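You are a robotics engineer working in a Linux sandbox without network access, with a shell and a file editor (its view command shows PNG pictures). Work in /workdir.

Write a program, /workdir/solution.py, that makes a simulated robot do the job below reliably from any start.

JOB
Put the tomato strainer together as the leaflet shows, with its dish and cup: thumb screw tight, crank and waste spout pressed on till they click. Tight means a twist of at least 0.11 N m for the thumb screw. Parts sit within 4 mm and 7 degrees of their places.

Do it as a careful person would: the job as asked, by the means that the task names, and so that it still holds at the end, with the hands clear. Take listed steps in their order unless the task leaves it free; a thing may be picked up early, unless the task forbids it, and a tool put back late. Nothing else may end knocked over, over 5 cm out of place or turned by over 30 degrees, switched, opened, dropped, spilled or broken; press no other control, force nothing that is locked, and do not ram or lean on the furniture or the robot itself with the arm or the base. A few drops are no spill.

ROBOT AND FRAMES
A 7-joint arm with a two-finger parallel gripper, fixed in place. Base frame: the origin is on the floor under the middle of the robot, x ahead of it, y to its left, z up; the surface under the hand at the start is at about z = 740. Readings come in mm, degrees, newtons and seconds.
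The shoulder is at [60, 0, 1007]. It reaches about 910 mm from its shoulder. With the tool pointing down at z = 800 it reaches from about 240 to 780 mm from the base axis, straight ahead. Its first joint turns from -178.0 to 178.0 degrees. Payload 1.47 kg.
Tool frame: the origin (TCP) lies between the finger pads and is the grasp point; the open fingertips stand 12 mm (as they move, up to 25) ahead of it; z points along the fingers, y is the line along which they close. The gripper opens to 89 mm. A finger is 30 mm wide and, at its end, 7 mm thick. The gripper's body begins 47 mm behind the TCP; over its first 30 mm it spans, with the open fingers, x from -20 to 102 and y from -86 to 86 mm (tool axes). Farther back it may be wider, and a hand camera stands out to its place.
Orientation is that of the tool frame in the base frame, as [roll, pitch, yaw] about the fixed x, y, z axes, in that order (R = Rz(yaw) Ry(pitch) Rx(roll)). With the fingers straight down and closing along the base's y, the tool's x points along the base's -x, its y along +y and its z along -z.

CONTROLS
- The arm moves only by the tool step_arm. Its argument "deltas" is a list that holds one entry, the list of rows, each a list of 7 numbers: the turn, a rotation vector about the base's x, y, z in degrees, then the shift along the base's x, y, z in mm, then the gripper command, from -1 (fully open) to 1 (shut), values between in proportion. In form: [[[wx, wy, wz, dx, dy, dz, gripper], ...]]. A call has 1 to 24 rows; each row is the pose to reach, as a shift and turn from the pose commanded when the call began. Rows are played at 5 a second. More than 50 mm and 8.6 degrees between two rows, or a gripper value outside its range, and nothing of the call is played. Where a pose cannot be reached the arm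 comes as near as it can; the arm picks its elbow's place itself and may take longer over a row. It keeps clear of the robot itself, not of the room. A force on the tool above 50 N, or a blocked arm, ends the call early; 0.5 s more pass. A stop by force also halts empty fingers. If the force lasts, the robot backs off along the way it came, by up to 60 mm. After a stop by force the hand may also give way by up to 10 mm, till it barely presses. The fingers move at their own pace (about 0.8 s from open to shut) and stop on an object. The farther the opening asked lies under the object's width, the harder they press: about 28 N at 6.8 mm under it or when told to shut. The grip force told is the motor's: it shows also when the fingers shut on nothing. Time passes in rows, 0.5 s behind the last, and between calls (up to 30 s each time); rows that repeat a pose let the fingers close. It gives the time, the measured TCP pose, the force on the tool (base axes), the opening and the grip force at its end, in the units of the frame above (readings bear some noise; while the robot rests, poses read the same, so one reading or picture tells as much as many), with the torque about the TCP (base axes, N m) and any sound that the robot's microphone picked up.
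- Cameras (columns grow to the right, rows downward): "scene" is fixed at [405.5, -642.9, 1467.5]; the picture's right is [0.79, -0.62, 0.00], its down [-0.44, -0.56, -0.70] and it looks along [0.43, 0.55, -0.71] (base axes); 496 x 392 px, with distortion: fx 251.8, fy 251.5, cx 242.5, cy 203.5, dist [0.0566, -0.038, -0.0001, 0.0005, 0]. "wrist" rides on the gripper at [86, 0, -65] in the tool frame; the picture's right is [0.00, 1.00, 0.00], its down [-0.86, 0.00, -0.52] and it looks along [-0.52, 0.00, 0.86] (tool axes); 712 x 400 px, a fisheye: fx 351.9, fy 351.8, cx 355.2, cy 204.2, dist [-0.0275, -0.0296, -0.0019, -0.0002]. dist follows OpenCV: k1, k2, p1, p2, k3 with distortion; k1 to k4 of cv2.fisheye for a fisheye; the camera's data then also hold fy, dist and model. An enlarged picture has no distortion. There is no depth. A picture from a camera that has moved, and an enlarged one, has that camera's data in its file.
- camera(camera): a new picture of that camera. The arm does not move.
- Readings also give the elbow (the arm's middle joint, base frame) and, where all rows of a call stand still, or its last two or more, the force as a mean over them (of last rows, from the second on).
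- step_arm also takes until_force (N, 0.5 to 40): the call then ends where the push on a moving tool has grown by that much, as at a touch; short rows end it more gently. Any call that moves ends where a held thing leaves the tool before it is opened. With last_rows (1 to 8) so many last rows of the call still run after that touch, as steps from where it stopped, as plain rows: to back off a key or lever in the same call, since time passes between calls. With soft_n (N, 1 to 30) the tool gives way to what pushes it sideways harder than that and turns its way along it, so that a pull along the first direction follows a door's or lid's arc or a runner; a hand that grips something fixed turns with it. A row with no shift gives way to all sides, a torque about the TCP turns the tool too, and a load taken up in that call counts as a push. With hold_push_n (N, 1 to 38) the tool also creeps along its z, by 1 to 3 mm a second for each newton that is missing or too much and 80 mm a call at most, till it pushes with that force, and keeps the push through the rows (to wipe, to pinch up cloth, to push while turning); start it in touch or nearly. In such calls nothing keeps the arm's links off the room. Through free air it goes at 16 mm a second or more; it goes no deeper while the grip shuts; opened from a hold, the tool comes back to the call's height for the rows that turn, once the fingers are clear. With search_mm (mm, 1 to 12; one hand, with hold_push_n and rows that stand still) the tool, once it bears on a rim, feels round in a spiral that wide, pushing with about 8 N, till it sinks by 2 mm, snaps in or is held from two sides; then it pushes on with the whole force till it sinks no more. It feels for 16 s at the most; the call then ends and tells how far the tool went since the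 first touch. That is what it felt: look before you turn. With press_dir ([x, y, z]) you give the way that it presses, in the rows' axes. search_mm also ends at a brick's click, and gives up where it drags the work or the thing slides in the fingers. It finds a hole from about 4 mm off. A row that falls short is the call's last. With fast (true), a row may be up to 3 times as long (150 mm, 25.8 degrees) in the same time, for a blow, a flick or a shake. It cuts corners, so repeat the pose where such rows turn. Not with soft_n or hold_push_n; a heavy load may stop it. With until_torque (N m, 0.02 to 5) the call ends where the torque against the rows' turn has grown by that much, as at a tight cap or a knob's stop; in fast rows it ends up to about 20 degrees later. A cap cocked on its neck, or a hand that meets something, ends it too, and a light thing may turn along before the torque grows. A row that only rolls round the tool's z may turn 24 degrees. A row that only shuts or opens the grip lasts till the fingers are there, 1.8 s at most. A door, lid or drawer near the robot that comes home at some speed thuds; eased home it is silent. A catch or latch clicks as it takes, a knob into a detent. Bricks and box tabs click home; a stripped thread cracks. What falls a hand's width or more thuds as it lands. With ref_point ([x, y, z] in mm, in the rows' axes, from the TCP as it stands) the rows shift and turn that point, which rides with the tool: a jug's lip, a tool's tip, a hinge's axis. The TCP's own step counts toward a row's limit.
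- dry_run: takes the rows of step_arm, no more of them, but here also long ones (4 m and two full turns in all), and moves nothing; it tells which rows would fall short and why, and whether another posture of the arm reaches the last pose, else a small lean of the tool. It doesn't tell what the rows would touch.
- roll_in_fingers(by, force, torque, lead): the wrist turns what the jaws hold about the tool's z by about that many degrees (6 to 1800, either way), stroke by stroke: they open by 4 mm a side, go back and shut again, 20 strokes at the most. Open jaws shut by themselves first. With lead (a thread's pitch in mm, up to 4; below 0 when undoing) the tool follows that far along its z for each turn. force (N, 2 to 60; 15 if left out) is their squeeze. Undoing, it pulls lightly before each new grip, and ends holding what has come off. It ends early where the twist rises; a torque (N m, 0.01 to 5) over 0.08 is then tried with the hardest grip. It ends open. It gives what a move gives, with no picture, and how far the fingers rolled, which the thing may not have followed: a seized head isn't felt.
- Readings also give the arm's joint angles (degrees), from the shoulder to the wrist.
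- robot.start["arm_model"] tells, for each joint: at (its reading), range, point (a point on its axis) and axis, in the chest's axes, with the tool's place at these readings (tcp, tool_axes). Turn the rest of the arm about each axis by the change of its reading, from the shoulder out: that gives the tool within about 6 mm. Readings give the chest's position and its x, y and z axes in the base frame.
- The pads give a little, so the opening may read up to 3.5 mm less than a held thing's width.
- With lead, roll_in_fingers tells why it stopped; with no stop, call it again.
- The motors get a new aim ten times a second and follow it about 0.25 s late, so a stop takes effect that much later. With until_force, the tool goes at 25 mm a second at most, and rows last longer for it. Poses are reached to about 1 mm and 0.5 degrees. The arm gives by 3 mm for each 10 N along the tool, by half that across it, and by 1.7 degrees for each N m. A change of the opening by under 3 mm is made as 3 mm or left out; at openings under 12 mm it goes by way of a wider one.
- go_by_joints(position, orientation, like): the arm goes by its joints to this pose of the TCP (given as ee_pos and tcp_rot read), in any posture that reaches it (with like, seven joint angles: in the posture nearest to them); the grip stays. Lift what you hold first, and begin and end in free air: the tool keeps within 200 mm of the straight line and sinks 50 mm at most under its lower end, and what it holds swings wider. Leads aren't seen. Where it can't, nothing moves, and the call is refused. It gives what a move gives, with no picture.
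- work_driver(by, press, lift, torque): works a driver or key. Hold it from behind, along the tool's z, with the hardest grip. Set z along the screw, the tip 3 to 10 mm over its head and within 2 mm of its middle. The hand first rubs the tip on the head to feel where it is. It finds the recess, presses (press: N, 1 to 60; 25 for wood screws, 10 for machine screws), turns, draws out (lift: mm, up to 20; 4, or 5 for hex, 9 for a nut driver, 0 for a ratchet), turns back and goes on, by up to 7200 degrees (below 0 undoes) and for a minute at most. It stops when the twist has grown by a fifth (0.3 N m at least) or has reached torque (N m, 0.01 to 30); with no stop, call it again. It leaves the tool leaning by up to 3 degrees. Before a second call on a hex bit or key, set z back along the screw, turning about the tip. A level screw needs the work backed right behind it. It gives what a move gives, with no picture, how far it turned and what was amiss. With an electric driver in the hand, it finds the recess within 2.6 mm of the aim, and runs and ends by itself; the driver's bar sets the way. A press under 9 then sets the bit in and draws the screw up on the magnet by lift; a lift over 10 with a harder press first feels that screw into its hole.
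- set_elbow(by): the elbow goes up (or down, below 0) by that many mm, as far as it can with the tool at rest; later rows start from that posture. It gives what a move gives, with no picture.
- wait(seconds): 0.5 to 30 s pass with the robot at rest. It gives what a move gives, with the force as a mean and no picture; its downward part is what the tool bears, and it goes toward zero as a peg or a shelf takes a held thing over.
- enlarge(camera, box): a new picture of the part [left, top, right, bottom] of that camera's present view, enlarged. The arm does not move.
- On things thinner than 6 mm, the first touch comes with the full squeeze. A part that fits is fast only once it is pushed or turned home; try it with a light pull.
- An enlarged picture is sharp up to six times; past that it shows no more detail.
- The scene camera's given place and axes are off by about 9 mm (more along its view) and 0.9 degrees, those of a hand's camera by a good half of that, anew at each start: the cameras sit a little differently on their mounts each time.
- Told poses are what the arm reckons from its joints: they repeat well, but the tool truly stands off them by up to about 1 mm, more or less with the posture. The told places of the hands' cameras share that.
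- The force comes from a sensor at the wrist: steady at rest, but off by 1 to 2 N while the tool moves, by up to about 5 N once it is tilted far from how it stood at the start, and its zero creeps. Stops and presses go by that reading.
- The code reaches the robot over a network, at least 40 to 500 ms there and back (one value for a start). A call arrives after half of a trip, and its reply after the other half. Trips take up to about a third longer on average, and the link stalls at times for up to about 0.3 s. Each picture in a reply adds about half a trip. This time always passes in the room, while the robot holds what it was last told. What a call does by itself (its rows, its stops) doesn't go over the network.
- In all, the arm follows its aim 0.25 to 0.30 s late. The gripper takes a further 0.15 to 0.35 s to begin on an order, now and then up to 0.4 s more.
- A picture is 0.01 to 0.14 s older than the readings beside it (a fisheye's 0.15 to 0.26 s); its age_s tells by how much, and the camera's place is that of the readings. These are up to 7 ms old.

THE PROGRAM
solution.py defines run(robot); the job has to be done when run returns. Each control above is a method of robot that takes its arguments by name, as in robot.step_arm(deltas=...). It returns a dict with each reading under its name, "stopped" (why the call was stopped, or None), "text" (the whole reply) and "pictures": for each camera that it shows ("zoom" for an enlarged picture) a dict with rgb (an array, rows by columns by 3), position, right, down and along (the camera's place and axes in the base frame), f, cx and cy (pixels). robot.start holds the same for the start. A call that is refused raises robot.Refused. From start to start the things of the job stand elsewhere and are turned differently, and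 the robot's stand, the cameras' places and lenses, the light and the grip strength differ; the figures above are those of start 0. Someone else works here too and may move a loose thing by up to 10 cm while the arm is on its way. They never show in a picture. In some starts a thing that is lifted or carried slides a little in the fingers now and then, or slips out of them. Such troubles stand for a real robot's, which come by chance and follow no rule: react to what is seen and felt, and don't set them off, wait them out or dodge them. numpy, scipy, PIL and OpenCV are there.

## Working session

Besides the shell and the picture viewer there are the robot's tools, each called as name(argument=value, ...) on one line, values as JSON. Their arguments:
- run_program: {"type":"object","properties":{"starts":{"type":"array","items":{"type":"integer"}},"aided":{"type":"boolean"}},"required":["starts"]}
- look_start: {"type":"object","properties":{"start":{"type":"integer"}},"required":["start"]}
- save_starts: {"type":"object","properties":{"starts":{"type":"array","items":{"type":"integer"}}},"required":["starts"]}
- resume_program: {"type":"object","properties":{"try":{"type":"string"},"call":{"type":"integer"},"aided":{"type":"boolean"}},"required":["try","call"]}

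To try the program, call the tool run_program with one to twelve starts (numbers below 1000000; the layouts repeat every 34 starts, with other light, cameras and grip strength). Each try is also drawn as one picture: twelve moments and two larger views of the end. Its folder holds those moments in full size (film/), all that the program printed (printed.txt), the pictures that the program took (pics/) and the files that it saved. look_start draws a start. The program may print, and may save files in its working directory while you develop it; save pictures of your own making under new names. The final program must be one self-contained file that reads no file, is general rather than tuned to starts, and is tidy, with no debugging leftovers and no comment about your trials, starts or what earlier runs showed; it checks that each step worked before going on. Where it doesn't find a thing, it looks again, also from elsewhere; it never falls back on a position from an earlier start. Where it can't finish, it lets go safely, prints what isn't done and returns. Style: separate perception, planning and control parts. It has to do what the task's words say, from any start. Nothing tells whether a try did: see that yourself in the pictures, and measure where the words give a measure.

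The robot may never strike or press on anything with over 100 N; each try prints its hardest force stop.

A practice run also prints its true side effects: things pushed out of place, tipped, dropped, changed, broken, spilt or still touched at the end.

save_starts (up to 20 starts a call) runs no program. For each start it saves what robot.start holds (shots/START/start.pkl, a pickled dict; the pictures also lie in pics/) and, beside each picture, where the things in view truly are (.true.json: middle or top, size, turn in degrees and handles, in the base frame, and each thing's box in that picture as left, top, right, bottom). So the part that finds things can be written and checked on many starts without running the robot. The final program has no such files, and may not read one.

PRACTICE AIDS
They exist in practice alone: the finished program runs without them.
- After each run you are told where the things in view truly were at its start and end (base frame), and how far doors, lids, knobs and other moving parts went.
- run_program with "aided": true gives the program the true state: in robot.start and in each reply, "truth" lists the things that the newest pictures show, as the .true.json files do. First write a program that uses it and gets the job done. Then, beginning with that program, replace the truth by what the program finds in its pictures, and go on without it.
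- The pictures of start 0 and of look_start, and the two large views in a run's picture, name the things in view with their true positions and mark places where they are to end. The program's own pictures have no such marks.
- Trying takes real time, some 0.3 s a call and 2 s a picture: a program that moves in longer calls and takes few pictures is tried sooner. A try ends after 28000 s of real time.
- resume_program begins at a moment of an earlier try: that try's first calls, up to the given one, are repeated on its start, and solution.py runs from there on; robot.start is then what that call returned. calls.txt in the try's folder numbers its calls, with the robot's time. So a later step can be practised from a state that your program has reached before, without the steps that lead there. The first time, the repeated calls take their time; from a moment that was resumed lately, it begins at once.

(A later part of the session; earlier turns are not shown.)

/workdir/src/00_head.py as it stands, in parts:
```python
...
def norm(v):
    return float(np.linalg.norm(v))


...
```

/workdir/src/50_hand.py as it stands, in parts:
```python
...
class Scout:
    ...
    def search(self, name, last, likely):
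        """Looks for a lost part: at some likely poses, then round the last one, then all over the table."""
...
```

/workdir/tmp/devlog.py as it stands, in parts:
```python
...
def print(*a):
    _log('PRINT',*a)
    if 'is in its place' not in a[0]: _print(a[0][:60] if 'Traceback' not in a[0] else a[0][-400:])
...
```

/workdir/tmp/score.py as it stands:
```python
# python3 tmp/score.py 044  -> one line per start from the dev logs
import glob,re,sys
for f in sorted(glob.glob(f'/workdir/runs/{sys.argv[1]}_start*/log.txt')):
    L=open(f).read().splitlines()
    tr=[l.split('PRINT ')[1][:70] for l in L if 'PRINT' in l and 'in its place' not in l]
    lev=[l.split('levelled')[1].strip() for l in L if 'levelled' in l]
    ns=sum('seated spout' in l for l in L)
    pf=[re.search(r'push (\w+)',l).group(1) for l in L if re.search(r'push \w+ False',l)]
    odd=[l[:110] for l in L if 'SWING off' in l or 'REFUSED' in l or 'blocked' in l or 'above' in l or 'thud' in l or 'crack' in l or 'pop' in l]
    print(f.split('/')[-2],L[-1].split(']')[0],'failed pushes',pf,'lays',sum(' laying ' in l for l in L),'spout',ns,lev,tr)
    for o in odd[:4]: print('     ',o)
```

run_program(starts=[216,217,218,219,220,221,222,223,224,225,226,227], aided=true)

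```text
start 216: the program ran to its end; ended at 881 s after 352 calls; force stops 0; side effects: none; picture: runs/058_start216/film.png
truly, at the start (base frame, mm): pulp dish middle [631.0, -187.0, 761.0], turned -17.0 degrees; skins cup middle [547.0, -354.0, 766.0], turned -162.0 degrees; strainer auger middle [381.0, 133.0, 787.0], turned -82.0 degrees; strainer screen middle [413.0, -78.0, 786.0], turned -81.0 degrees; shaft bushing middle [357.0, 289.0, 786.0], turned -82.0 degrees; strainer hopper middle [658.0, 208.0, 784.0], turned 99.0 degrees; strainer plunger middle [624.0, 418.0, 804.0], turned -100.0 degrees; thumb screw middle [420.0, 663.0, 752.0], turned -164.0 degrees; strainer crank middle [419.0, 379.0, 751.0], turned 166.0 degrees; waste spout middle [431.0, -202.0, 786.0], turned -108.0 degrees; drying rest middle [395.0, 38.0, 763.0], turned -81.0 degrees
truly, at the end (base frame, mm): pulp dish middle [570.0, 96.0, 775.0], turned -90.0 degrees; skins cup middle [570.0, 8.0, 780.0], turned 171.0 degrees; strainer screen middle [570.0, 113.0, 844.0], turned 170.0 degrees; shaft bushing middle [570.0, 261.0, 844.0], turned 1.0 degrees; strainer hopper middle [570.0, 219.0, 923.0], turned 88.0 degrees; strainer plunger middle [570.0, 220.0, 941.0], turned -175.0 degrees; thumb screw middle [570.0, 157.0, 888.0], turned -75.0 degrees; strainer crank middle [571.0, 308.0, 810.0], turned 177.0 degrees; waste spout middle [570.0, 45.0, 844.0], turned 4.0 degrees; drying rest middle [395.0, 38.0, 763.0], turned -81.0 degrees
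The strainer is put together.

start 217: the program ran to its end; ended at 884 s after 400 calls; force stops 0; side effects: none; picture: runs/058_start217/film.png
truly, at the start (base frame, mm): pulp dish middle [609.0, -225.0, 761.0], turned -85.0 degrees; skins cup middle [672.0, -110.0, 766.0], turned -4.0 degrees; strainer auger middle [430.0, 223.0, 787.0], turned -93.0 degrees; strainer screen middle [418.0, 10.0, 786.0], turned -93.0 degrees; shaft bushing middle [439.0, 381.0, 786.0], turned -93.0 degrees; strainer hopper middle [628.0, 544.0, 784.0], turned -115.0 degrees; strainer plunger middle [405.0, 641.0, 808.0], turned -92.0 degrees; thumb screw middle [400.0, 743.0, 752.0], turned -55.0 degrees; strainer crank middle [451.0, 476.0, 751.0], turned -159.0 degrees; waste spout middle [411.0, -114.0, 786.0], turned -120.0 degrees; drying rest middle [425.0, 128.0, 763.0], turned -93.0 degrees
truly, at the end (base frame, mm): pulp dish middle [571.0, 195.0, 775.0], turned -90.0 degrees; skins cup middle [571.0, 108.0, 780.0], turned 70.0 degrees; strainer screen middle [570.0, 213.0, 844.0], turned 9.0 degrees; shaft bushing middle [570.0, 361.0, 844.0], turned 4.0 degrees; strainer hopper middle [570.0, 320.0, 923.0], turned -110.0 degrees; strainer plunger middle [570.0, 321.0, 941.0], turned -106.0 degrees; thumb screw middle [570.0, 257.0, 888.0], turned 23.0 degrees; strainer crank middle [571.0, 408.0, 810.0], turned 177.0 degrees; waste spout middle [570.0, 145.0, 843.0], turned 27.0 degrees; drying rest middle [425.0, 128.0, 763.0], turned -93.0 degrees
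Trouble with the screw: the plunger is in the way.
The strainer is put together.

start 218: the program ran to its end; ended at 1006 s after 430 calls; force stops 0; side effects: none; picture: runs/058_start218/film.png
truly, at the start (base frame, mm): pulp dish middle [644.0, -404.0, 761.0], turned -7.0 degrees; skins cup middle [584.0, -266.0, 766.0], turned 97.0 degrees; strainer auger middle [403.0, -101.0, 787.0], turned -93.0 degrees; strainer screen middle [393.0, -314.0, 786.0], turned -93.0 degrees; shaft bushing middle [411.0, 57.0, 786.0], turned -93.0 degrees; strainer hopper middle [681.0, 171.0, 784.0], turned 97.0 degrees; strainer plunger middle [708.0, 294.0, 804.0], turned -153.0 degrees; thumb screw middle [503.0, 205.0, 752.0], turned 72.0 degrees; strainer crank middle [400.0, 194.0, 751.0], turned -163.0 degrees; waste spout middle [387.0, -439.0, 786.0], turned -119.0 degrees; drying rest middle [399.0, -197.0, 763.0], turned -93.0 degrees
truly, at the end (base frame, mm): pulp dish middle [571.0, -54.0, 775.0], turned -90.0 degrees; skins cup middle [571.0, -142.0, 780.0], turned 56.0 degrees; strainer screen middle [570.0, -37.0, 844.0], turned 179.0 degrees; shaft bushing middle [570.0, 111.0, 844.0], turned 10.0 degrees; strainer hopper middle [570.0, 70.0, 923.0], turned 69.0 degrees; strainer plunger middle [571.0, 70.0, 941.0], turned -159.0 degrees; thumb screw middle [570.0, 7.0, 888.0], turned -72.0 degrees; strainer crank middle [571.0, 158.0, 810.0], turned 180.0 degrees; waste spout middle [570.0, -105.0, 844.0], turned 51.0 degrees; drying rest middle [399.0, -197.0, 763.0], turned -93.0 degrees
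Trouble with the dish: the fingers missed the dish.
Trouble with the screen: the screen slipped out of the finge
Trouble with the bushing: the fingers missed the bushing.
The strainer is put together.

start 219: the program ran to its end; ended at 1000 s after 446 calls; force stops 0; side effects: none; picture: runs/058_start219/film.png
truly, at the start (base frame, mm): pulp dish middle [611.0, -227.0, 761.0], turned 132.0 degrees; skins cup middle [550.0, -97.0, 766.0], turned 114.0 degrees; strainer auger middle [409.0, 67.0, 787.0], turned -89.0 degrees; strainer screen middle [411.0, -147.0, 786.0], turned -89.0 degrees; shaft bushing middle [407.0, 225.0, 786.0], turned -89.0 degrees; strainer hopper middle [660.0, 361.0, 784.0], turned -2.0 degrees; strainer plunger middle [434.0, 576.0, 804.0], turned 121.0 degrees; thumb screw middle [495.0, 496.0, 752.0], turned 171.0 degrees; strainer crank middle [510.0, 336.0, 751.0], turned -173.0 degrees; waste spout middle [413.0, -272.0, 786.0], turned -116.0 degrees; drying rest middle [410.0, -29.0, 763.0], turned -89.0 degrees
truly, at the end (base frame, mm): pulp dish middle [570.0, 97.0, 775.0], turned 90.0 degrees; skins cup middle [571.0, 8.0, 780.0], turned 54.0 degrees; strainer screen middle [570.0, 113.0, 844.0], turned 68.0 degrees; strainer hopper middle [571.0, 219.0, 923.0], turned -25.0 degrees; strainer plunger middle [570.0, 219.0, 941.0], turned 53.0 degrees; thumb screw middle [570.0, 157.0, 888.0], turned -71.0 degrees; strainer crank middle [572.0, 308.0, 810.0], turned 180.0 degrees; waste spout middle [570.0, 45.0, 844.0], turned 49.0 degrees; drying rest middle [410.0, -29.0, 763.0], turned -89.0 degrees
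Trouble with the bushing: the bushing slipped out of the fin
The strainer is put together.

start 220: the program ran to its end; ended at 862 s after 387 calls; force stops 0; side effects: none; picture: runs/058_start220/film.png
truly, at the start (base frame, mm): pulp dish middle [616.0, -339.0, 761.0], turned 175.0 degrees; skins cup middle [507.0, -299.0, 766.0], turned 35.0 degrees; strainer auger middle [411.0, 21.0, 787.0], turned -92.0 degrees; strainer screen middle [403.0, -192.0, 786.0], turned -92.0 degrees; shaft bushing middle [417.0, 179.0, 786.0], turned -92.0 degrees; strainer hopper middle [658.0, 279.0, 784.0], turned -48.0 degrees; strainer plunger middle [524.0, 313.0, 804.0], turned 25.0 degrees; thumb screw middle [493.0, 398.0, 752.0], turned -29.0 degrees; strainer crank middle [384.0, 287.0, 751.0], turned 169.0 degrees; waste spout middle [399.0, -317.0, 786.0], turned -119.0 degrees; peg block middle [400.0, 472.0, 752.0], turned -90.0 degrees
truly, at the end (base frame, mm): pulp dish middle [570.0, 46.0, 775.0], turned 90.0 degrees; skins cup middle [570.0, -42.0, 780.0], turned 1.0 degrees; strainer screen middle [570.0, 63.0, 844.0], turned 10.0 degrees; strainer hopper middle [570.0, 169.0, 923.0], turned 110.0 degrees; strainer plunger middle [571.0, 170.0, 941.0], turned 55.0 degrees; thumb screw middle [570.0, 107.0, 888.0], turned -66.0 degrees; strainer crank middle [571.0, 258.0, 810.0], turned 179.0 degrees; waste spout middle [570.0, -5.0, 843.0], turned 174.0 degrees; drying rest middle [408.0, -74.0, 763.0], turned -92.0 degrees; tomato strainer leaflet middle [816.0, -105.0, 873.0], turned -88.0 degrees
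The strainer is put together.

start 221: the program ran to its end; ended at 1308 s after 520 calls; force stops 0; side effects: strainer plunger on the floor; picture: runs/058_start221/film.png
truly, at the start (base frame, mm): pulp dish middle [621.0, -132.0, 761.0], turned -9.0 degrees; skins cup middle [683.0, -322.0, 766.0], turned -80.0 degrees; strainer auger middle [493.0, 42.0, 787.0], turned -87.0 degrees; strainer screen middle [506.0, -171.0, 786.0], turned -86.0 degrees; shaft bushing middle [483.0, 200.0, 786.0], turned -87.0 degrees; strainer hopper middle [814.0, 411.0, 784.0], turned 72.0 degrees; strainer plunger middle [464.0, 423.0, 804.0], turned -141.0 degrees; thumb screw middle [644.0, 339.0, 752.0], turned 149.0 degrees; strainer crank middle [512.0, 313.0, 751.0], turned 172.0 degrees; waste spout middle [514.0, -296.0, 786.0], turned -113.0 degrees; drying rest middle [499.0, -54.0, 763.0], turned -86.0 degrees
truly, at the end (base frame, mm): pulp dish middle [670.0, 96.0, 775.0], turned -90.0 degrees; skins cup middle [670.0, 8.0, 780.0], turned -117.0 degrees; strainer screen middle [670.0, 113.0, 844.0], turned 9.0 degrees; shaft bushing middle [670.0, 261.0, 844.0], turned 180.0 degrees; strainer hopper middle [671.0, 220.0, 923.0], turned 77.0 degrees; strainer plunger middle [71.0, 335.0, 18.0], turned -47.0 degrees; thumb screw middle [670.0, 157.0, 888.0], turned -99.0 degrees; strainer crank middle [670.0, 308.0, 810.0], turned 4.0 degrees; waste spout middle [670.0, 45.0, 844.0], turned 72.0 degrees; drying rest middle [499.0, -54.0, 763.0], turned -86.0 degrees
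Trouble with the crank: the crank slipped out of the fingers
Trouble with the plunger: the plunger slipped out of the fin
Trouble with the plunger: the plunger is not to be seen.
Trouble with the plunger: the plunger is not to be seen.
Not done: plunger.

start 222: the program ran to its end; ended at 1004 s after 463 calls; force stops 0; side effects: none; picture: runs/058_start222/film.png
truly, at the start (base frame, mm): pulp dish middle [557.0, -248.0, 761.0], turned 171.0 degrees; skins cup middle [568.0, -47.0, 766.0], turned 118.0 degrees; strainer auger middle [405.0, 88.0, 787.0], turned -98.0 degrees; strainer screen middle [377.0, -123.0, 786.0], turned -97.0 degrees; shaft bushing middle [425.0, 245.0, 786.0], turned -98.0 degrees; strainer hopper middle [637.0, 643.0, 784.0], turned 142.0 degrees; strainer plunger middle [739.0, 407.0, 804.0], turned -105.0 degrees; thumb screw middle [516.0, 366.0, 752.0], turned 0.0 degrees; strainer crank middle [509.0, 454.0, 751.0], turned -156.0 degrees; waste spout middle [361.0, -247.0, 786.0], turned -124.0 degrees; drying rest middle [392.0, -7.0, 763.0], turned -97.0 degrees
truly, at the end (base frame, mm): pulp dish middle [570.0, 146.0, 775.0], turned 90.0 degrees; skins cup middle [570.0, 58.0, 780.0], turned 176.0 degrees; strainer screen middle [570.0, 164.0, 844.0], turned 1.0 degrees; strainer hopper middle [569.0, 270.0, 923.0], turned 151.0 degrees; strainer plunger middle [569.0, 270.0, 941.0], turned -112.0 degrees; thumb screw middle [570.0, 207.0, 888.0], turned -56.0 degrees; strainer crank middle [570.0, 358.0, 810.0], turned 174.0 degrees; waste spout middle [571.0, 95.0, 844.0], turned 3.0 degrees; drying rest middle [393.0, -7.0, 763.0], turned -97.0 degrees; tomato strainer leaflet middle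 [783.0, -108.0, 873.0], turned -92.0 degrees
Trouble with the screen: the screen slipped out of the finge
The strainer is put together.

start 223: the program ran to its end; ended at 910 s after 343 calls; force stops 0; side effects: none; picture: runs/058_start223/film.png
truly, at the start (base frame, mm): pulp dish middle [636.0, -181.0, 761.0], turned 25.0 degrees; skins cup middle [675.0, 192.0, 766.0], turned -88.0 degrees; strainer auger middle [408.0, 87.0, 787.0], turned -88.0 degrees; strainer screen middle [417.0, -126.0, 786.0], turned -88.0 degrees; shaft bushing middle [402.0, 245.0, 786.0], turned -88.0 degrees; strainer hopper middle [704.0, 535.0, 784.0], turned -105.0 degrees; strainer plunger middle [543.0, 618.0, 804.0], turned 33.0 degrees; thumb screw middle [499.0, 427.0, 752.0], turned -177.0 degrees; strainer crank middle [386.0, 340.0, 751.0], turned 167.0 degrees; waste spout middle [422.0, -251.0, 786.0], turned -114.0 degrees; drying rest middle [412.0, -9.0, 763.0], turned -88.0 degrees
truly, at the end (base frame, mm): pulp dish middle [570.0, 95.0, 775.0], turned -90.0 degrees; skins cup middle [570.0, 9.0, 780.0], turned 176.0 degrees; strainer screen middle [570.0, 113.0, 844.0], turned 169.0 degrees; shaft bushing middle [570.0, 262.0, 844.0], turned 1.0 degrees; strainer hopper middle [570.0, 220.0, 923.0], turned -135.0 degrees; strainer plunger middle [570.0, 221.0, 941.0], turned 2.0 degrees; thumb screw middle [570.0, 157.0, 888.0], turned -56.0 degrees; strainer crank middle [571.0, 308.0, 810.0], turned 177.0 degrees; waste spout middle [570.0, 45.0, 844.0], turned 137.0 degrees; drying rest middle [412.0, -9.0, 763.0], turned -88.0 degrees
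The strainer is put together.

start 224: the program ran to its end; ended at 838 s after 375 calls; force stops 0; side effects: none; picture: runs/058_start224/film.png
truly, at the start (base frame, mm): pulp dish middle [681.0, -332.0, 761.0], turned 58.0 degrees; skins cup middle [674.0, -179.0, 766.0], turned 3.0 degrees; strainer auger middle [498.0, 104.0, 787.0], turned -94.0 degrees; strainer screen middle [484.0, -109.0, 786.0], turned -94.0 degrees; shaft bushing middle [508.0, 261.0, 786.0], turned -94.0 degrees; strainer hopper middle [754.0, 403.0, 784.0], turned 176.0 degrees; strainer plunger middle [585.0, 225.0, 804.0], turned -15.0 degrees; thumb screw middle [451.0, 551.0, 752.0], turned 55.0 degrees; strainer crank middle [520.0, 357.0, 751.0], turned -162.0 degrees; waste spout middle [476.0, -234.0, 786.0], turned -120.0 degrees; drying rest middle [491.0, 8.0, 763.0], turned -94.0 degrees
truly, at the end (base frame, mm): pulp dish middle [671.0, 96.0, 775.0], turned 90.0 degrees; skins cup middle [670.0, 8.0, 780.0], turned -62.0 degrees; strainer screen middle [670.0, 113.0, 844.0], turned 11.0 degrees; shaft bushing middle [670.0, 261.0, 844.0], turned 179.0 degrees; strainer hopper middle [671.0, 220.0, 923.0], turned -177.0 degrees; strainer plunger middle [671.0, 220.0, 941.0], turned 7.0 degrees; thumb screw middle [670.0, 157.0, 888.0], turned -104.0 degrees; strainer crank middle [671.0, 308.0, 810.0], turned 179.0 degrees; waste spout middle [670.0, 45.0, 844.0], turned 24.0 degrees; drying rest middle [492.0, 8.0, 763.0], turned -94.0 degrees
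The strainer is put together.

start 225: the program ran to its end; ended at 831 s after 340 calls; force stops 0; side effects: none; picture: runs/058_start225/film.png
truly, at the start (base frame, mm): pulp dish middle [606.0, -243.0, 761.0], turned 155.0 degrees; skins cup middle [625.0, -107.0, 766.0], turned -52.0 degrees; strainer auger middle [394.0, 45.0, 787.0], turned -90.0 degrees; strainer screen middle [396.0, -168.0, 786.0], turned -90.0 degrees; shaft bushing middle [394.0, 203.0, 786.0], turned -90.0 degrees; strainer hopper middle [764.0, 354.0, 784.0], turned -5.0 degrees; strainer plunger middle [488.0, 417.0, 804.0], turned 110.0 degrees; thumb screw middle [463.0, 613.0, 752.0], turned 75.0 degrees; strainer crank middle [394.0, 317.0, 751.0], turned -173.0 degrees; waste spout middle [396.0, -293.0, 786.0], turned -116.0 degrees; drying rest middle [395.0, -51.0, 763.0], turned -90.0 degrees
truly, at the end (base frame, mm): pulp dish middle [571.0, 96.0, 775.0], turned 90.0 degrees; skins cup middle [570.0, 8.0, 780.0], turned -124.0 degrees; strainer screen middle [570.0, 113.0, 844.0], turned 171.0 degrees; strainer hopper middle [571.0, 219.0, 923.0], turned -60.0 degrees; strainer plunger middle [570.0, 220.0, 941.0], turned 57.0 degrees; thumb screw middle [570.0, 157.0, 888.0], turned -59.0 degrees; strainer crank middle [570.0, 308.0, 810.0], turned 2.0 degrees; waste spout middle [570.0, 45.0, 844.0], turned 84.0 degrees; drying rest middle [395.0, -51.0, 763.0], turned -90.0 degrees; tomato strainer leaflet middle [824.0, -97.0, 873.0], turned -98.0 degrees
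The strainer is put together.

start 226: the program ran to its end; ended at 883 s after 383 calls; force stops 0; side effects: none; picture: runs/058_start226/film.png
truly, at the start (base frame, mm): pulp dish middle [691.0, -155.0, 761.0], turned -7.0 degrees; skins cup middle [583.0, -216.0, 766.0], turned -43.0 degrees; strainer auger middle [440.0, 144.0, 787.0], turned -96.0 degrees; strainer screen middle [417.0, -68.0, 786.0], turned -96.0 degrees; shaft bushing middle [457.0, 301.0, 786.0], turned -96.0 degrees; strainer hopper middle [625.0, 509.0, 784.0], turned 170.0 degrees; strainer plunger middle [560.0, 401.0, 804.0], turned -76.0 degrees; thumb screw middle [652.0, 352.0, 752.0], turned -106.0 degrees; strainer crank middle [475.0, 409.0, 751.0], turned -180.0 degrees; waste spout middle [403.0, -193.0, 786.0], turned -123.0 degrees; drying rest middle [429.0, 49.0, 763.0], turned -96.0 degrees
truly, at the end (base frame, mm): pulp dish middle [620.0, 146.0, 775.0], turned -90.0 degrees; skins cup middle [620.0, 58.0, 780.0], turned 18.0 degrees; strainer screen middle [620.0, 163.0, 844.0], turned 168.0 degrees; shaft bushing middle [620.0, 312.0, 844.0], turned 1.0 degrees; strainer hopper middle [620.0, 269.0, 923.0], turned 150.0 degrees; strainer plunger middle [620.0, 269.0, 941.0], turned -72.0 degrees; thumb screw middle [620.0, 207.0, 888.0], turned -167.0 degrees; strainer crank middle [621.0, 358.0, 810.0], turned 180.0 degrees; waste spout middle [621.0, 95.0, 843.0], turned 83.0 degrees; drying rest middle [429.0, 49.0, 763.0], turned -96.0 degrees
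The strainer is put together.

start 227: the program ran to its end; ended at 852 s after 384 calls; force stops 0; side effects: none; picture: runs/058_start227/film.png
truly, at the start (base frame, mm): pulp dish middle [619.0, -193.0, 761.0], turned 69.0 degrees; skins cup middle [556.0, -66.0, 766.0], turned 52.0 degrees; strainer auger middle [368.0, 146.0, 787.0], turned -86.0 degrees; strainer screen middle [385.0, -67.0, 786.0], turned -85.0 degrees; shaft bushing middle [356.0, 304.0, 786.0], turned -86.0 degrees; strainer hopper middle [584.0, 490.0, 784.0], turned 160.0 degrees; strainer plunger middle [476.0, 364.0, 804.0], turned -178.0 degrees; thumb screw middle [727.0, 283.0, 752.0], turned 147.0 degrees; strainer crank middle [377.0, 408.0, 751.0], turned 153.0 degrees; waste spout middle [395.0, -191.0, 786.0], turned -112.0 degrees; drying rest middle [376.0, 50.0, 763.0], turned -86.0 degrees
truly, at the end (base frame, mm): pulp dish middle [570.0, 146.0, 775.0], turned 90.0 degrees; skins cup middle [571.0, 58.0, 780.0], turned 142.0 degrees; strainer screen middle [570.0, 163.0, 844.0], turned 170.0 degrees; shaft bushing middle [570.0, 311.0, 844.0], turned 1.0 degrees; strainer hopper middle [570.0, 270.0, 923.0], turned 102.0 degrees; strainer plunger middle [570.0, 270.0, 941.0], turned -114.0 degrees; thumb screw middle [570.0, 207.0, 888.0], turned -39.0 degrees; strainer crank middle [570.0, 358.0, 810.0], turned 3.0 degrees; waste spout middle [570.0, 95.0, 844.0], turned 72.0 degrees; drying rest middle [376.0, 50.0, 763.0], turned -86.0 degrees; tomato strainer leaflet middle [846.0, -24.0, 873.0], turned -80.0 degrees
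The strainer is put together.
```

```bash
cd /workdir && python3 tmp/score.py 058 | cut -c1-330; grep -n -A14 "STEP fit plunger" runs/058_start221/log.txt | cut -c1-220 | head -40; grep -n "   table" runs/058_start221/log.txt
```

```text
058_start216 [352 880s failed pushes [] lays 1 spout 2 ['True [ 0.8  0.5 -0.7]'] ['The strainer is put together.']
058_start217 [400 884s failed pushes ['screen'] lays 2 spout 2 ['True [ 1.5  0.6 -1.3]'] ['Trouble with the screw: the plunger is in the way.', 'The strainer is put together.']
058_start218 [430 1006s failed pushes [] lays 1 spout 2 ['True [ 1.   0.1 -1.5]'] ['Trouble with the dish: the fingers missed the dish.', 'Trouble with the screen: the screen slipped out of the fingers.', 'Trouble with the bushing: the fingers missed the bushing.', 'The strainer is put together.']
058_start219 [446 1000s failed pushes ['auger'] lays 2 spout 2 ['True [ 0.7  0.2 -1.6]'] ['Trouble with the bushing: the bushing slipped out of the fingers.', 'The strainer is put together.']
058_start220 [387 861s failed pushes [] lays 2 spout 2 ['True [ 0.8 -0.2 -1.8]'] ['The strainer is put together.']
058_start221 [520 1307s failed pushes ['auger'] lays 1 spout 2 ['True [ 1.1 -0.3 -1. ]'] ['Trouble with the crank: the crank slipped out of the fingers.', 'Trouble with the plunger: the plunger slipped out of the fingers.', 'Trouble with the plunger: the plunger is not to be seen.', 'Trouble with the plunger: the plunger is not 
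      [239 664s]    step_arm stopped in row 6: the held thing left the tool; the commanded pose is now the measured 
      [387 962s]    wait None ['heard: thud, thud'] F [0.8 0.1 0.1] gap 0.0
      [398 980s]    SWING off [389. 335. 947.] lean 0>-175 face 130 got [389. 334. 948.] lean 0>175 face 130 [ 43.  
058_start222 [463 1004s failed pushes ['screen', 'bushing'] lays 0 spout 3 ['True [ 0.9  0.5 -1.3]'] ['Trouble with the screen: the screen slipped out of the fingers.', 'The strainer is put together.']
058_start223 [343 909s failed pushes [] lays 0 spout 2 ['True [ 0.9  0.1 -1.9]'] ['The strainer is put together.']
058_start224 [375 837s failed pushes [] lays 2 spout 2 ['True [ 0.9  0.1 -1.5]'] ['The strainer is put together.']
058_start225 [340 831s failed pushes [] lays 0 spout 2 ['True [ 0.8  0.4 -1.7]'] ['The strainer is put together.']
058_start226 [383 882s failed pushes [] lays 2 spout 2 ['True [-0.1  0.6 -2.5]'] ['The strainer is put together.']
058_start227 [384 852s failed pushes ['screen'] lays 2 spout 2 ['True [ 0.3 -0.2 -1.6]'] ['The strainer is put together.']
176:[373 931s] STEP fit plunger cpu 100
177-[373 931s]   grasp plunger cost 17  #2 [463. 423. 876.] lean 20>48 face 48
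178-[378 942s]    lying plunger q=0.97 moved [ 1.1 -1.   0.6] 6deg err [0.6 0.4 0.8] (true [464.0, 423.0, 804.0] -141.0/0)
179-[378 942s]   grasp plunger cost 21  #2 [464. 423. 876.] lean 20>54 face 54
180-[382 952s]   took plunger gap 31.6 27.3
181-[384 953s]    held plunger q=0.92 gap 31.6 change [ 0.  -0.1 -0.2 -0.2 -0.2 -0.1] err [-0.1 -0.1  0.5] (true [464.0, 423.0, 834.0] -141.0/0)
182-[384 953s]    carry line [464. 423.] h30 > [588. 333.] h87 > [629. 290.] h283 > [670. 220.] h253
183-[385 958s]    step_arm stopped in row 6: the held thing left the tool; the commanded pose is now the measured one [] F [0.8 0.  0.1] gap 0.0
184-[386 960s] PRINT Trouble with the plunger: the plunger slipped out of the fingers.
185-[386 960s]  search plunger [586.4 329.2 828.9] 0
186-[387 962s]    wait None ['heard: thud, thud'] F [0.8 0.1 0.1] gap 0.0
187-[398 980s]    SWING off [389. 335. 947.] lean 0>-175 face 130 got [389. 334. 948.] lean 0>175 face 130 [ 43.   1.   2. 119.   0.  60. -85.] wanted [  7.   1.  39. 119.  -1.  60. -84.]
188-[401 983s]    lying plunger q=0.16 moved [ 0.6 -0.4 -0.1] 1deg err [319.8  -4.3 786.1] (true [71.0, 335.0, 18.0] -47.0/92)
189-[401 983s]    lying plunger q=0.16 moved [-1.2  0.   0. ] 1deg err [279.1  50.2 786.3] (true [71.0, 335.0, 18.0] -47.0/92)
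190-[401 983s]    lying plunger q=0.14 moved [ 0.5 -1.8 -0. ] 1deg err [286.6  51.7 740.3] (true [71.0, 335.0, 18.0] -47.0/92)
2:[33 56s]    table [ 412.1 -532.9] [1131.3  841.1]
```

```bash
cd /workdir && for s in 217 219 221 222 227; do echo == $s; grep -E -B5 -A6 "push \w+ False" runs/058_start$s/log.txt | grep -v -E "TRUTH|SHORT|carry|grasp" | cut -c1-175; done
```

```text
== 217
[116 194s]    held screen q=0.88 gap 38.0 change [-0.1  0.   0.1 -0.   0.1 -0.1] err [ 0.4  0.2 -1.2] (true [418.0, 10.0, 831.0] -97.0/90)
[119 198s]    stand from here [0. 0. 0.]
[122 201s]    held screen q=0.88 gap 38.0 change [ 0.   0.  -0.   0.   0.1  0. ] err [-0.2  0.2 -0.6] (true [570.0, 97.0, 845.0] 18.0/90)
[124 213s]    step_arm stopped in row 24: force  [] F [-0.7 -1.2  0. ] gap 36.8
[124 213s]   push screen False short by 5.0 [570. 208. 858.] lean 0>91 face -90 F [-0.7 -1.2  0. ] gap 36.8 j [ 10.  23.  13. 107.  -7.  52. 117.]
[128 220s]    held screen q=0.91 gap 36.8 change [-5.  -0.   0.4  0.   0.2 -0.2] err [ 0.2  0.3 -1.6] (true [570.0, 102.0, 845.0] 0.0/90)
[131 229s]    held screen q=0.92 gap 36.8 change [-0.  0. -0.  0. -0. -0.] err [ 0.5 -0.1 -0.9] (true [570.0, 98.0, 845.0] 25.0/90)
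[134 241s]   push screen True short by 0.3 [570. 203. 858.] lean 0>90 face -90 F [-1.7 -9.8 -0.1] gap 36.8 j [ 11.  22.  12. 107.  -6.  51. 116.]
[138 246s]    seated screen q=0.83 offsets [1.3 0.1 2.4] in stand [ 51.3  -0.1 105.3] err [-0.2 -0.1 -0.7] (true [571.0, 214.0, 843.0] 46.0/92)
== 219
[96 166s]    held auger q=0.88 gap 30.4 change [-0.2 -0.   0.1  0.7 -0.6 -0.3] err [-0.2  0.2 -0.5] (true [409.0, 66.0, 832.0] -180.0/90)
[100 176s]    stand from here [0. 0. 0.]
[103 179s]    held auger q=0.86 gap 30.4 change [-0.1  0.1 -0.3  0.5  0.7 -0.1] err [-0.4 -0.3 -0.8] (true [570.0, 18.0, 845.0] 176.0/91)
[105 191s]    step_arm stopped in row 4: force n [] F [ 0.5 -1.7  0.3] gap 30.1
[105 191s]   push auger False short by 78.5 [570. 121. 857.] lean 1>148 face -91 F [ 0.5 -1.7  0.3] gap 30.1 j [ 13.  16.  -9. 116.   4.  49.  93.]
[109 197s]    held auger q=0.85 gap 30.1 change [-1.1 -0.4 -0.8 -0.1  3.3 -1. ] err [0.7 0.2 0.2] (true [569.0, 18.0, 843.0] 167.0/94)
[112 205s]    held auger q=0.84 gap 30.1 change [-0.1  0.2 -0.1  1.1  0.2 -0.1] err [-0.   0.2  0.5] (true [569.0, 18.0, 844.0] 178.0/91)
[115 217s]   push auger True short by -0.8 [570. 120. 856.] lean 4>106 face -92 F [-0.2 -5.1 -1.1] gap 30.1 j [ 17.  18.  -6. 113.   8.  49.  99.]
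[119 222s]    seated auger q=0.71 offsets [-0.3  0.9  0.2] in stand [-72.3  -0.3 104.3] err [-0.1 -0.8  0.2] (true [570.0, 179.0, 844.0] 180.0/90)
[119 222s] PRINT The auger is in its place.
== 221
[93 182s]    stand from here [ 0.  0. -0.]
[96 187s]    held auger q=0.78 gap 30.4 change [-0.3  0.3 -0.   1.2  1.1  0. ] err [-0.1 -0.2 -0.8] (true [671.0, 19.0, 844.0] 137.0/91)
[99 195s]    held auger q=0.79 gap 30.4 change [-0.1  0.  -0.3  0.1  0.6 -0. ] err [ 0.4  0.1 -0.4] (true [670.0, 18.0, 845.0] 138.0/91)
[101 208s]    step_arm stopped in row 4: force n [] F [ 0.5 -1.6 -0.7] gap 30.4
[101 208s]   push auger False short by 79.1 [670. 121. 857.] lean 2>92 face -90 F [ 0.5 -1.6 -0.7] gap 30.4 j [ 9. 34. -8. 89.  7. 58. 89.]
[105 216s]    held auger q=0.80 gap 30.4 change [-1.4  0.  -1.1  1.1  3.9 -0.4] err [ 0.6 -0.3 -0.2] (true [670.0, 20.0, 842.0] 110.0/94)
[108 225s]    held auger q=0.82 gap 30.4 change [-0.2  0.2 -0.2  0.9  0.8 -0.1] err [-0.1  0.1 -0.4] (true [671.0, 18.0, 845.0] 157.0/91)
[111 243s]   push auger True short by -0.4 [670. 119. 855.] lean 7>98 face -91 F [-1.  -8.9 -2.2] gap 30.4 j [13. 36. -5. 86. 11. 59. 94.]
[115 249s]    seated auger q=0.78 offsets [-0.1  1.2  0.1] in stand [-72.1   0.2 103.5] err [ 0.4 -0.6 -0.2] (true [670.0, 179.0, 844.0] -16.0/90)
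[115 249s] PRINT The auger is in its place.
== 222
[115 197s]    held screen q=0.91 gap 33.6 change [-0.6  0.2  8.4  0.1 -0.1  0.2] err [ 0.4 -0.2 -0.3] (true [378.0, -119.0, 822.0] -95.0/90)
[119 211s]    stand from here [-0.2  0.1  0.2]
[122 214s]    held screen q=0.91 gap 33.6 change [-0.1 -0.   0.   0.   0.1  0. ] err [0.4 0.8 0.2] (true [570.0, 47.0, 845.0] -64.0/90)
[124 222s]    step_arm stopped in row 13: force  [] F [-3.2 -1.7  7.3] gap 5.5
[124 222s]   push screen False short by 17.5 [570. 154. 871.] lean 20>90 face -90 F [-3.2 -1.7  7.3] gap 5.5 j [  1.  15.   8. 115.  23.  49.  83.]
[125 223s]    step_arm stopped in row 4: the held thing left the tool; the commanded pose is now the measured one [] F [-0.8 -0.4  2.7] gap 0.0
[126 224s] PRINT Trouble with the screen: the screen slipped out of the fingers.
[126 224s]  search screen [572.5 187.5 851.9] 2
[137 239s]    lying screen q=0.24 moved [-1.7 -0.6 -1.6] 2deg err [ 0.2 -7.1 13.8] (true [572.0, 139.0, 837.0] 22.0/94)
[137 239s]    lying screen q=0.17 moved [-1.3 -0.3  0.1] 2deg err [ -8.9 -23.9 -50.8] (true [572.0, 139.0, 837.0] 22.0/94)
[137 239s]    lying screen q=0.15 moved [-0.   0.5  0.1] 0deg err [-22.8 -49.1 -76.2] (true [572.0, 139.0, 837.0] 22.0/94)
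--
[238 571s]    held bushing q=0.91 gap 30.5 change [-0.7  0.2  0.7  0.   0.5  0.2] err [-0.1  0.  -0.1] (true [426.0, 245.0, 831.0] 172.0/90)
[242 576s]    stand from here [-0.2 -0.2  0.3]
[245 579s]    held bushing q=0.91 gap 30.5 change [-0.  -0.   0.1  0.  -0.   0. ] err [ 0.  -0.4 -0.9] (true [570.0, 361.0, 846.0] 139.0/90)
[247 587s]    step_arm stopped in row 10: force  [] F [ 0.4 -0.5 -0.3] gap 31.9
[247 587s]   push bushing False short by 3.9 [570. 330. 866.] lean 0>-89 face 90 F [ 0.4 -0.5 -0.3] gap 31.9 j [  5.  38.  37.  89. -25.  62. -42.]
[251 592s]    held bushing q=0.92 gap 31.9 change [ 2.6 -0.1 -1.6  0.  -1.5 -0.2] err [0.2 2.1 1.7] (true [570.0, 360.0, 846.0] 110.0/91)
[254 611s]    held bushing q=0.90 gap 31.9 change [ 0.1  0.  -0.1  0.  -0.  -0. ] err [0.7 2.2 1.2] (true [569.0, 358.0, 844.0] -129.0/89)
[256 619s]   push bushing True short by 1.1 [570. 327. 864.] lean 1>89 face 90 F [ 2.4  7.1 -1.8] gap 31.9 j [  3.  37.  38.  91. -24.  59. -43.]
[260 624s]    seated bushing q=0.91 offsets [4.1 0.7 3.5] in stand [-35.1  -0.2 104.9] err [0.5 1.2 0.7] (true [570.0, 315.0, 844.0] 90.0/93)
== 227
[118 215s]    held screen q=0.86 gap 39.1 change [-0.1  0.1  0.1 -0.   0.1 -0.1] err [-0.4 -0.6 -0.5] (true [385.0, -66.0, 831.0] -104.0/90)
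[121 219s]    stand from here [-0.5  0.  -0. ]
[124 222s]    held screen q=0.87 gap 39.1 change [0. 0. 0. 0. 0. 0.] err [-0.3 -0.2  0.1] (true [570.0, 47.0, 845.0] 74.0/90)
[126 231s]    step_arm stopped in row 12: force  [] F [-0.3  0.7  0.3] gap 35.5
[126 231s]   push screen False short by 21.7 [570. 157. 862.] lean 20>90 face -90 F [-0.3  0.7  0.3] gap 35.5 j [ -3.  17.  13. 116.  21.  47.  84.]
[130 238s]    held screen q=0.90 gap 34.4 change [ 0.6 -0.   9.5 -0.  -4.9 -0.1] err [-0.3 -0.5 -0.6] (true [570.0, 52.0, 837.0] 91.0/95)
[133 250s]    held screen q=0.89 gap 34.4 change [-0. -0.  0.  0.  0.  0.] err [ 0.  -0.5 -0.2] (true [570.0, 47.0, 845.0] -41.0/90)
[136 262s]   push screen True short by 0.0 [570. 155. 871.] lean 15>90 face -90 F [-2.7 -8.1  0.7] gap 34.4 j [  1.  17.  11. 114.  16.  47.  92.]
```

```bash
cd /workdir && cat > tmp/slips.py <<'EOF'
import glob,re,numpy as np
rows=[]
for f in sorted(glob.glob('/workdir/runs/0[2-9]*/log.txt')):
    if '/031_' in f or '/040_' in f or '/042_' in f: continue
    L=open(f).read().splitlines()
    for i,l in enumerate(L):
        m=re.search(r'Trouble with the (\w+): the \w+ slipped',l)
        if not m: continue
        n=m.group(1)
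        s=next((x for x in L[i:i+3] if ' search ' in x),None)
        t=next((x for x in L[i:i+60] if f' {n} ' in x and '(true' in x),None)
        c=next((x for x in L[i::-1] if 'carry' in x or ' took ' in x),'')
        if not s or not t: continue
        p=np.array(re.search(r'\[([-\d. ]+)\] \d+$',s).group(1).split(),float)
        q=np.array(re.search(r'\(true \[([^\]]+)\]',t).group(1).split(','),float)
        rows.append((n,p[2]-740,np.linalg.norm((q-p)[:2]),q[2],t.split('] ')[-1],f[14:-8],(q-p)[:2].round()))
for r in sorted(rows,key=lambda r:(r[0],r[1])): print(r[0],f'h {r[1]:.0f} went {r[2]:.0f} z {r[3]:.0f}',*r[4:])
EOF
python3 tmp/slips.py
```

```text
bushing h 55 went 11 z 786 -9.0/90) 058_start219 [ 0. 11.]
bushing h 55 went 12 z 786 -174.0/91) 054_start165 [-1. 12.]
bushing h 68 went 12 z 786 -2.0/90) 044_start76 [-1. 12.]
bushing h 70 went 11 z 786 -19.0/90) 041_start39 [ 0. 11.]
bushing h 135 went 56 z 750 -81.0/0) 057_start214 [-55.  14.]
bushing h 146 went 157 z 750 83.0/180) 056_start214 [-47. 150.]
bushing h 149 went 95 z 753 23.0/52) 046_start106 [-91.  26.]
crank h 39 went 29 z 751 177.0/90) 041_start38 [-25. -14.]
crank h 41 went 43 z 751 -158.0/90) 041_start52 [13. 40.]
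crank h 41 went 48 z 751 173.0/90) 051_start142 [37. 31.]
crank h 96 went 36 z 751 -68.0/90) 044_start73 [ 26. -24.]
crank h 148 went 62 z 751 -44.0/90) 058_start221 [27. 56.]
cup h 28 went 66 z 766 -165.0/0) 044_start80 [-17. -64.]
hopper h 41 went 36 z 784 111.0/0) 056_start209 [ 29. -22.]
hopper h 42 went 68 z 777 -53.0/59) 054_start165 [ 66. -15.]
hopper h 43 went 61 z 777 32.0/59) 054_start165 [ 58. -19.]
hopper h 50 went 99 z 777 -121.0/59) 037_start19 [-38.  92.]
hopper h 52 went 87 z 777 -1.0/59) 054_start165 [ 71. -50.]
hopper h 55 went 71 z 777 -53.0/59) 055_start165 [ 63. -32.]
hopper h 100 went 87 z 777 168.0/59) 056_start210 [54. 69.]
hopper h 152 went 105 z 777 -112.0/59) 054_start167 [-98.  40.]
plunger h 31 went 3 z 804 45.0/0) 054_start180 [-2. -1.]
plunger h 36 went 66 z 758 -36.0/92) 037_start19 [-63. -19.]
plunger h 45 went 92 z 758 -33.0/92) 056_start210 [-70. -60.]
plunger h 89 went 515 z 18 -47.0/92) 058_start221 [-515.    6.]
plunger h 101 went 39 z 804 160.0/0) 037_start5 [-31.  24.]
plunger h 145 went 50 z 758 -66.0/92) 044_start82 [-20. -46.]
plunger h 235 went 480 z 18 -67.0/92) 044_start83 [-474.   74.]
screen h 90 went 58 z 787 -176.0/90) 046_start119 [  4. -58.]
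screen h 90 went 59 z 786 -92.0/89) 037_start16 [ -2. -59.]
screen h 91 went 59 z 786 -90.0/89) 041_start38 [  1. -59.]
screen h 95 went 148 z 761 168.0/99) 058_start218 [ -31. -145.]
screen h 112 went 49 z 837 22.0/94) 058_start222 [ -0. -48.]
screw h 52 went 25 z 759 47.0/180) 044_start83 [ -8. -23.]
spout h 73 went 74 z 786 -4.0/90) 044_start77 [-56. -49.]
```

```bash
cd /workdir && wc -l tmp/sim.py && sed -n 1,200p tmp/sim.py | cut -c1-240; grep -h "carry" runs/058_start22[0-7]/log.txt | cut -c1-150 | head -40
```

```text
149 tmp/sim.py
# kinematic dry run of the whole job: python3 sim.py mode seeds...   (mode: plain | moved | dropped)
from dev import *
import builtins
MOUNT0=pose((86.3,0,-64.6),axes_from((-.5166,0,.8562),Y))
START=pickle.load(open('/workdir/shots/0/start.pkl','rb'))
def layouts():
    L={}
    for f in sorted(f for f in glob.glob('/workdir/runs/*/d*_survey.pkl') if f[14:17]>='022')[::-1]:
        s=int(f.split('_start')[1].split('/')[0])%34; c=f'/workdir/tmp/lay2_{s}.pkl'
        if not os.path.exists(c):
            vs,P,_=pickle.load(open(f,'rb')); st=sorted(glob.glob(os.path.dirname(f)+'/s*_dish.state'))
            if not st: continue
            d=pickle.load(open(st[0],'rb')); pickle.dump((d['places'],d['table']),open(c,'wb'))
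        L[s]=pickle.load(open(c,'rb'))
    return L
class FakeRobot:
    start=START
    class Refused(Exception): pass
def desc(T):
    l,f=lean_and_facing(T); return f'{T[:3,3].round()} lean {norm(l):.0f}>{heading(T[:3,2]):.0f} face {f:.0f}'
class SimArm(Arm):
    def __init__(s,robot):
        s.robot=robot; s.opening=FULL_OPENING; s.heard=''; s.q=np.array(START['joint angles'],float); s.T=tool_pose(s.q); s.g=FULL_OPENING; s.width=None; s.notes=[]; s.lines=0
    tool=property(lambda s:s.T); joints=property(lambda s:s.q); gap=property(lambda s:s.g); force=property(lambda s:np.zeros(3))
    is_holding=property(lambda s:s.g>s.opening+1)
    def rest(s,seconds=0): pass
    def follow(s,poses,**o):
        for T in poses:
            q=followed(s.q,T)
            if q is None: s.notes.append('unreachable '+desc(T)); return 'unreachable'
            s.T,s.q=T,q
        s.g=max(s.opening,s.width or 0)
    def swing(s,T,q): s.T,s.q=T,q
    def roll(s,*a): return 'twist'
import dev; dev.Arm=SimArm
WAY=Router.way
def patch(job,log):
    f,sc,room,arm=job.fitter,job.scout,job.room,job.arm
    sc.inspect=lambda n:None; sc.inspect_load=lambda enough=0:0.9; sc.stand_from_here=lambda near:room.places['stand']
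    sc.picture_of=lambda *a:None; sc.eyes.wide=lambda:None; sc.eyes.mount=MOUNT0
    def measure(n,v):
        if n=='crank':
            room.places[n]=f.home(n)@pose(axes=rot(Z*4))
        return True
    f.measure=measure
    seen=f.is_seated
    def is_seated(n):
        for lean in (65,20): measure(n,f.look_at_seat(n,lean))
        return f.is_home(n)
    f.is_seated=is_seated
    def push(n,tool,lead): f.clicked.add(n); return not arm.move(tool)
    f.push_home=push; f.droop=lambda:2.0
    i0=sc.inspect_from
    def insp(tool,n):
        h=room.hidden_share(n,tool); i0(tool,n)
        if h>0.3: log.append(f'hidden {n} {h:.2f} -> {room.hidden_share(n,arm.tool):.2f}')
    sc.inspect_from=insp
    la=f.lay_aside
    def lay(): log.append(f'lay {room.load[0]}'); la()
    f.lay_aside=lay
    g0=f.planner.grasp
    def grasp(n,place,home,near=None,regrip=True,**k):
        r=g0(n,place,home,near,regrip,**k)
        if k: log.append(f'tight {n} {r[1] is not None}')
        if regrip and r[1]: arm.width=r[1][0].width; job.last=r
        return r
    f.planner.grasp=grasp
    lg=f.let_go
    def let_go():
        n=room.load[0]; lg(); arm.width=None; low=apply(room.places[n],SHAPES[n].points)[:,2].min()
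        if low<TABLE: room.places[n]=shifted(room.places[n],Z*(TABLE-low))
    f.let_go=let_go
    def search(n,last,likely): raise SystemExit(f'LOST {n}')
    sc.search=search
    job.stats={}
    def way(s,manner,strain):
        t=time.time(); r=WAY(s,manner,strain); start,goal=s.stations[:2]; job.rt+=time.time()-t
        if r is None:
            job.stats['no'+manner.__name__]=job.stats.get('no'+manner.__name__,0)+1
            if strain==np.inf:
                log.append(f'NO ROUTE {manner.__name__} {desc(start)} -> {desc(goal)} {s.least.round()} load {room.load and room.load[0]}')
                pickle.dump((room.places,room.load,room.table,start,s.joints,goal,s.opening,0),open('/workdir/tmp/noroute.pkl','wb'))
        elif os.environ.get('V') and room.load:
            builtins.print('  ',room.load[0],manner.__name__,f'{time.time()-t:.1f}s',' > '.join(f"{apply(T@room.load[1],SHAPES[room.load[0]].centre).round()[:2]} h{s.height(T):.0f}" for T in [start]+[l[0][-1] for l in r]))
        return r
    Router.way=way; job.rt=0
    def survey():
        sc.overlook((600,0)); sc.overlook(apply(room.places['stand'],sc.FAR_SIDE),560,55)
        for spot in apply(room.places['stand'],sc.SURVEY): sc.overlook(spot)
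        stand=room.places['stand']; ahead=heading(stand[:3,1])
        for target,distance,facing,lean in CAL: sc.face(apply(stand,target),distance,ahead+facing,lean)
    sc.survey=survey
CAL=(((-10,0,110),260,90,10),((20,0,120),230,0,0),((90,0,30),400,0,31),((30,0,120),260,0,55),((50,0,110),250,-90,0))
def disturb(room,name,rng,anyhow,far=100):
    T0=room.places.pop(name); c0=apply(T0,SHAPES[name].centre)
    for _ in range(500):
        ways=attitudes(name)[name in CRADLED:]
        way=ways[rng.integers(len(ways) if name!='dish' else 1)] if anyhow else ways[0]
        T=turned(way,Z*rng.uniform(0,360),(0,0,0)) if anyhow else T0; c=c0+bearing(rng.uniform(0,360))*rng.uniform(30,far)
        T=shifted(T,(c-apply(T,SHAPES[name].centre))*(1,1,0)); pts=apply(T,part_skin(name))
        if room.gap(pts,('table',))>(1 if anyhow else 10) and min(room.from_table_edge(p) for p in pts[::15])>20: room.places[name]=T; return True
    room.places[name]=T0; return False
LOOSE=('block','hopper','dish','cup','crank','plunger','screw')
def synth(room,L,rng):
    stand=room.places['stand'][:3,3]
    for n in LOOSE: room.places.pop(n,None)
    for n in LOOSE:
        for _ in range(3000):
            P=L[rng.choice(sorted(L))][0]
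            if n not in P: continue
            c=apply(P[n],SHAPES[n].centre)
            if n=='screw' and P[n][0,3]-P['stand'][0,3]>250: continue
            c=c-P['stand'][:3,3]+stand+rng.normal(0,60 if n not in('block','crank') else 25,3)
            T=P[n] if n=='block' else turned(P[n],Z*(rng.normal(0,12) if n=='crank' else rng.uniform(0,360)),(0,0,0))
            T=shifted(T,(c-apply(T,SHAPES[n].centre))*(1,1,0)); pts=apply(T,part_skin(n))
            if 380<norm(c[:2])<(915 if n=='hopper' else 875) and room.gap(pts*(1,1,0)+Z*750,('table',))>(12 if n in('hopper','cup','crank') else 25) and room.gap(pts,('table',))>12 and min(room.from_table_edge(p) for p in pts[::9])>12 and n
        else: raise SystemExit('no place for '+n)
def play(L,mode,seed,only=None):

    keys=sorted(L); s=keys[seed%len(keys)]; rng=np.random.default_rng(seed); log=[]
    job=Job(FakeRobot()); room=job.room; room.places={k:v.copy() for k,v in L[s][0].items()}; room.table=L[s][1]; patch(job,log)
    dev.print=lambda m:log.append(m) if 'is in its place' not in m else None
    if mode=='synth' or os.environ.get('SYNTH'): synth(room,L,rng)
    pickle.dump((room.places,room.table),open(f'/tmp/lay_{mode}{seed}.pkl','wb'))
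    if mode!='plain':
        p0=job.persist; did=set()
        def persist(action,n,**k):
            if n not in did and action.__name__ =='fit' and (mode!='moved' or n not in CRADLED) and (only is None or n in only):
                did.add(n); mode=='synth' or disturb(room,n,rng,mode=='dropped' or n in CRADLED); T=room.places[n]; job.now=f'{n} at {room.centre(n).round()} z {T[:3,2].round(2)}'
                k0=len(log); keep=(dict(room.places),room.table,job.arm.T,job.arm.q)
                try: ok=p0(action,n,**k)
                except SystemExit as e: log.append(str(e)); ok=False
                if not ok:
                    pickle.dump(keep,open(f'/tmp/fail_{mode}{seed}_{n}.pkl','wb'))
                    log[k0:]=['FAIL '+job.now+': '+' | '.join(dict.fromkeys(log[k0:]))[:330]]
                    room.load=None; job.arm.width=None; room.places[n]=job.fitter.home(n); job.arm.T=pose((450,0,1100),tool_axes(0)); job.arm.q=best_posture(job.arm.T)
                else: log[k0:]=[f'({n} x{len(log)-k0})'] if len(log)>k0 else []
                return True
            return p0(action,n,**k)
        job.persist=persist
    t=time.time()
    try: job.work(); job.withdraw()
    except (Mishap,SystemExit) as e: log.append(f'STOP {e}')
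    builtins.print(f'seed {seed} layout {s} done {len(job.done)} {time.time()-t:.0f}s route {job.rt:.0f}s {job.stats}',*[m for m in log if m[0]=='('],flush=True)
    for m in dict.fromkeys(log+job.arm.notes):
        if m[0]!='(': builtins.print('    ',m,flush=True)
if __name__=='__main__':
    L=layouts(); only=os.environ.get('ONLY'); 
    for seed in sys.argv[2:]: play(L,sys.argv[1],int(seed),only and only.split(','))
[45 79s]    carry line [ 615. -339.] h28 > [ 614. -210.] h28 > [570.  45.] h59
[69 122s]    carry line [ 507. -298.] h29 > [570. -43.] h64
[91 156s]    carry line [411.  21.] h73 > [531. -25.] h146 > [570. -32.] h131
[116 212s]    carry line [ 403. -192.] h66 > [570. -54.] h125
[141 257s]    carry line [493. 399.] h29 > [616. 414.] h51 > [566. 253.] h208 > [570. 107.] h116
[184 484s]    carry line [524. 313.] h30 > [525. 400.] h40
[201 515s]    carry line [657. 278.] h30 > [718. 301.] h39 > [775. 225.] h40
[221 556s]    carry line [417. 179.] h74 > [570. 259.] h134
[270 652s]    carry line [383. 287.] h30 > [603. 285.] h139
[301 708s]    carry line [ 397. -317.] h73 > [ 499. -241.] h61 > [570. -27.] h129
[344 790s]    carry line [774. 224.] h29 > [693. 223.] h39 > [630. 170.] h215 > [570. 170.] h185
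[369 829s]    carry line [526. 399.] h30 > [573. 270.] h235 > [576. 220.] h280 > [570. 170.] h253
[44 88s]    carry line [ 621. -132.] h28 > [ 723. -136.] h34 > [670.  96.] h59
[68 134s]    carry line [ 683. -321.] h30 > [670.   8.] h64
[90 174s]    carry line [493.  42.] h73 > [670.  18.] h131
[126 270s]    carry line [ 506. -171.] h66 > [670.  -3.] h125
[151 328s]    carry line [644. 337.] h30 > [550. 400.] h40
[168 370s]    carry line [552. 402.] h30 > [572. 400.] h101 > [741. 265.] h204 > [670. 157.] h144
[213 614s]    carry line [483. 199.] h75 > [604. 268.] h114 > [670. 309.] h134
[237 659s]    carry line [511. 312.] h29 > [570. 375.] h28 > [703. 336.] h139
[268 714s]    carry line [697. 354.] h30 > [664. 411.] h28 > [637. 336.] h139
[317 816s]    carry line [ 514. -296.] h72 > [ 632. -110.] h61 > [669.  24.] h130
[360 903s]    carry line [818. 412.] h31 > [775. 265.] h187 > [670. 220.] h185
[384 953s]    carry line [464. 423.] h30 > [588. 333.] h87 > [629. 290.] h283 > [670. 220.] h253
[44 73s]    carry line [ 557. -248.] h28 > [ 580. -106.] h110 > [571. 147.] h59
[68 110s]    carry line [568. -47.] h29 > [571.  59.] h64
[91 146s]    carry line [405.  88.] h73 > [571.  69.] h131
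[115 197s]    carry line [ 378. -119.] h57 > [498. -99.] h52 > [571.  48.] h125
[196 347s]    carry line [516. 367.] h30 > [537. 408.] h201 > [570. 208.] h116
[238 571s]    carry line [426. 245.] h75 > [499. 380.] h76 > [570. 360.] h134
[298 704s]    carry line [508. 454.] h29 > [603. 387.] h139
[340 779s]    carry line [ 361. -247.] h72 > [ 421. -209.] h85 > [ 465. -132.] h29 > [572.  75.] h128
[423 933s]    carry line [635. 643.] h31 > [667. 564.] h152 > [570. 271.] h185
[446 976s]    carry line [739. 407.] h31 > [655. 331.] h261 > [570. 271.] h253
[44 87s]    carry line [ 636. -180.] h28 > [570.  97.] h59
[67 128s]    carry line [674. 193.] h30 > [645. 113.] h119 > [570.   9.] h64
[89 167s]    carry line [409.  88.] h73 > [531.  41.] h146 > [570.  20.] h131
[117 234s]    carry line [ 418. -126.] h65 > [570.  -2.] h125
[142 286s]    carry line [498. 428.] h30 > [625. 365.] h31 > [588. 291.] h208 > [570. 158.] h116
[190 598s]    carry line [402. 246.] h75 > [569. 311.] h134
```

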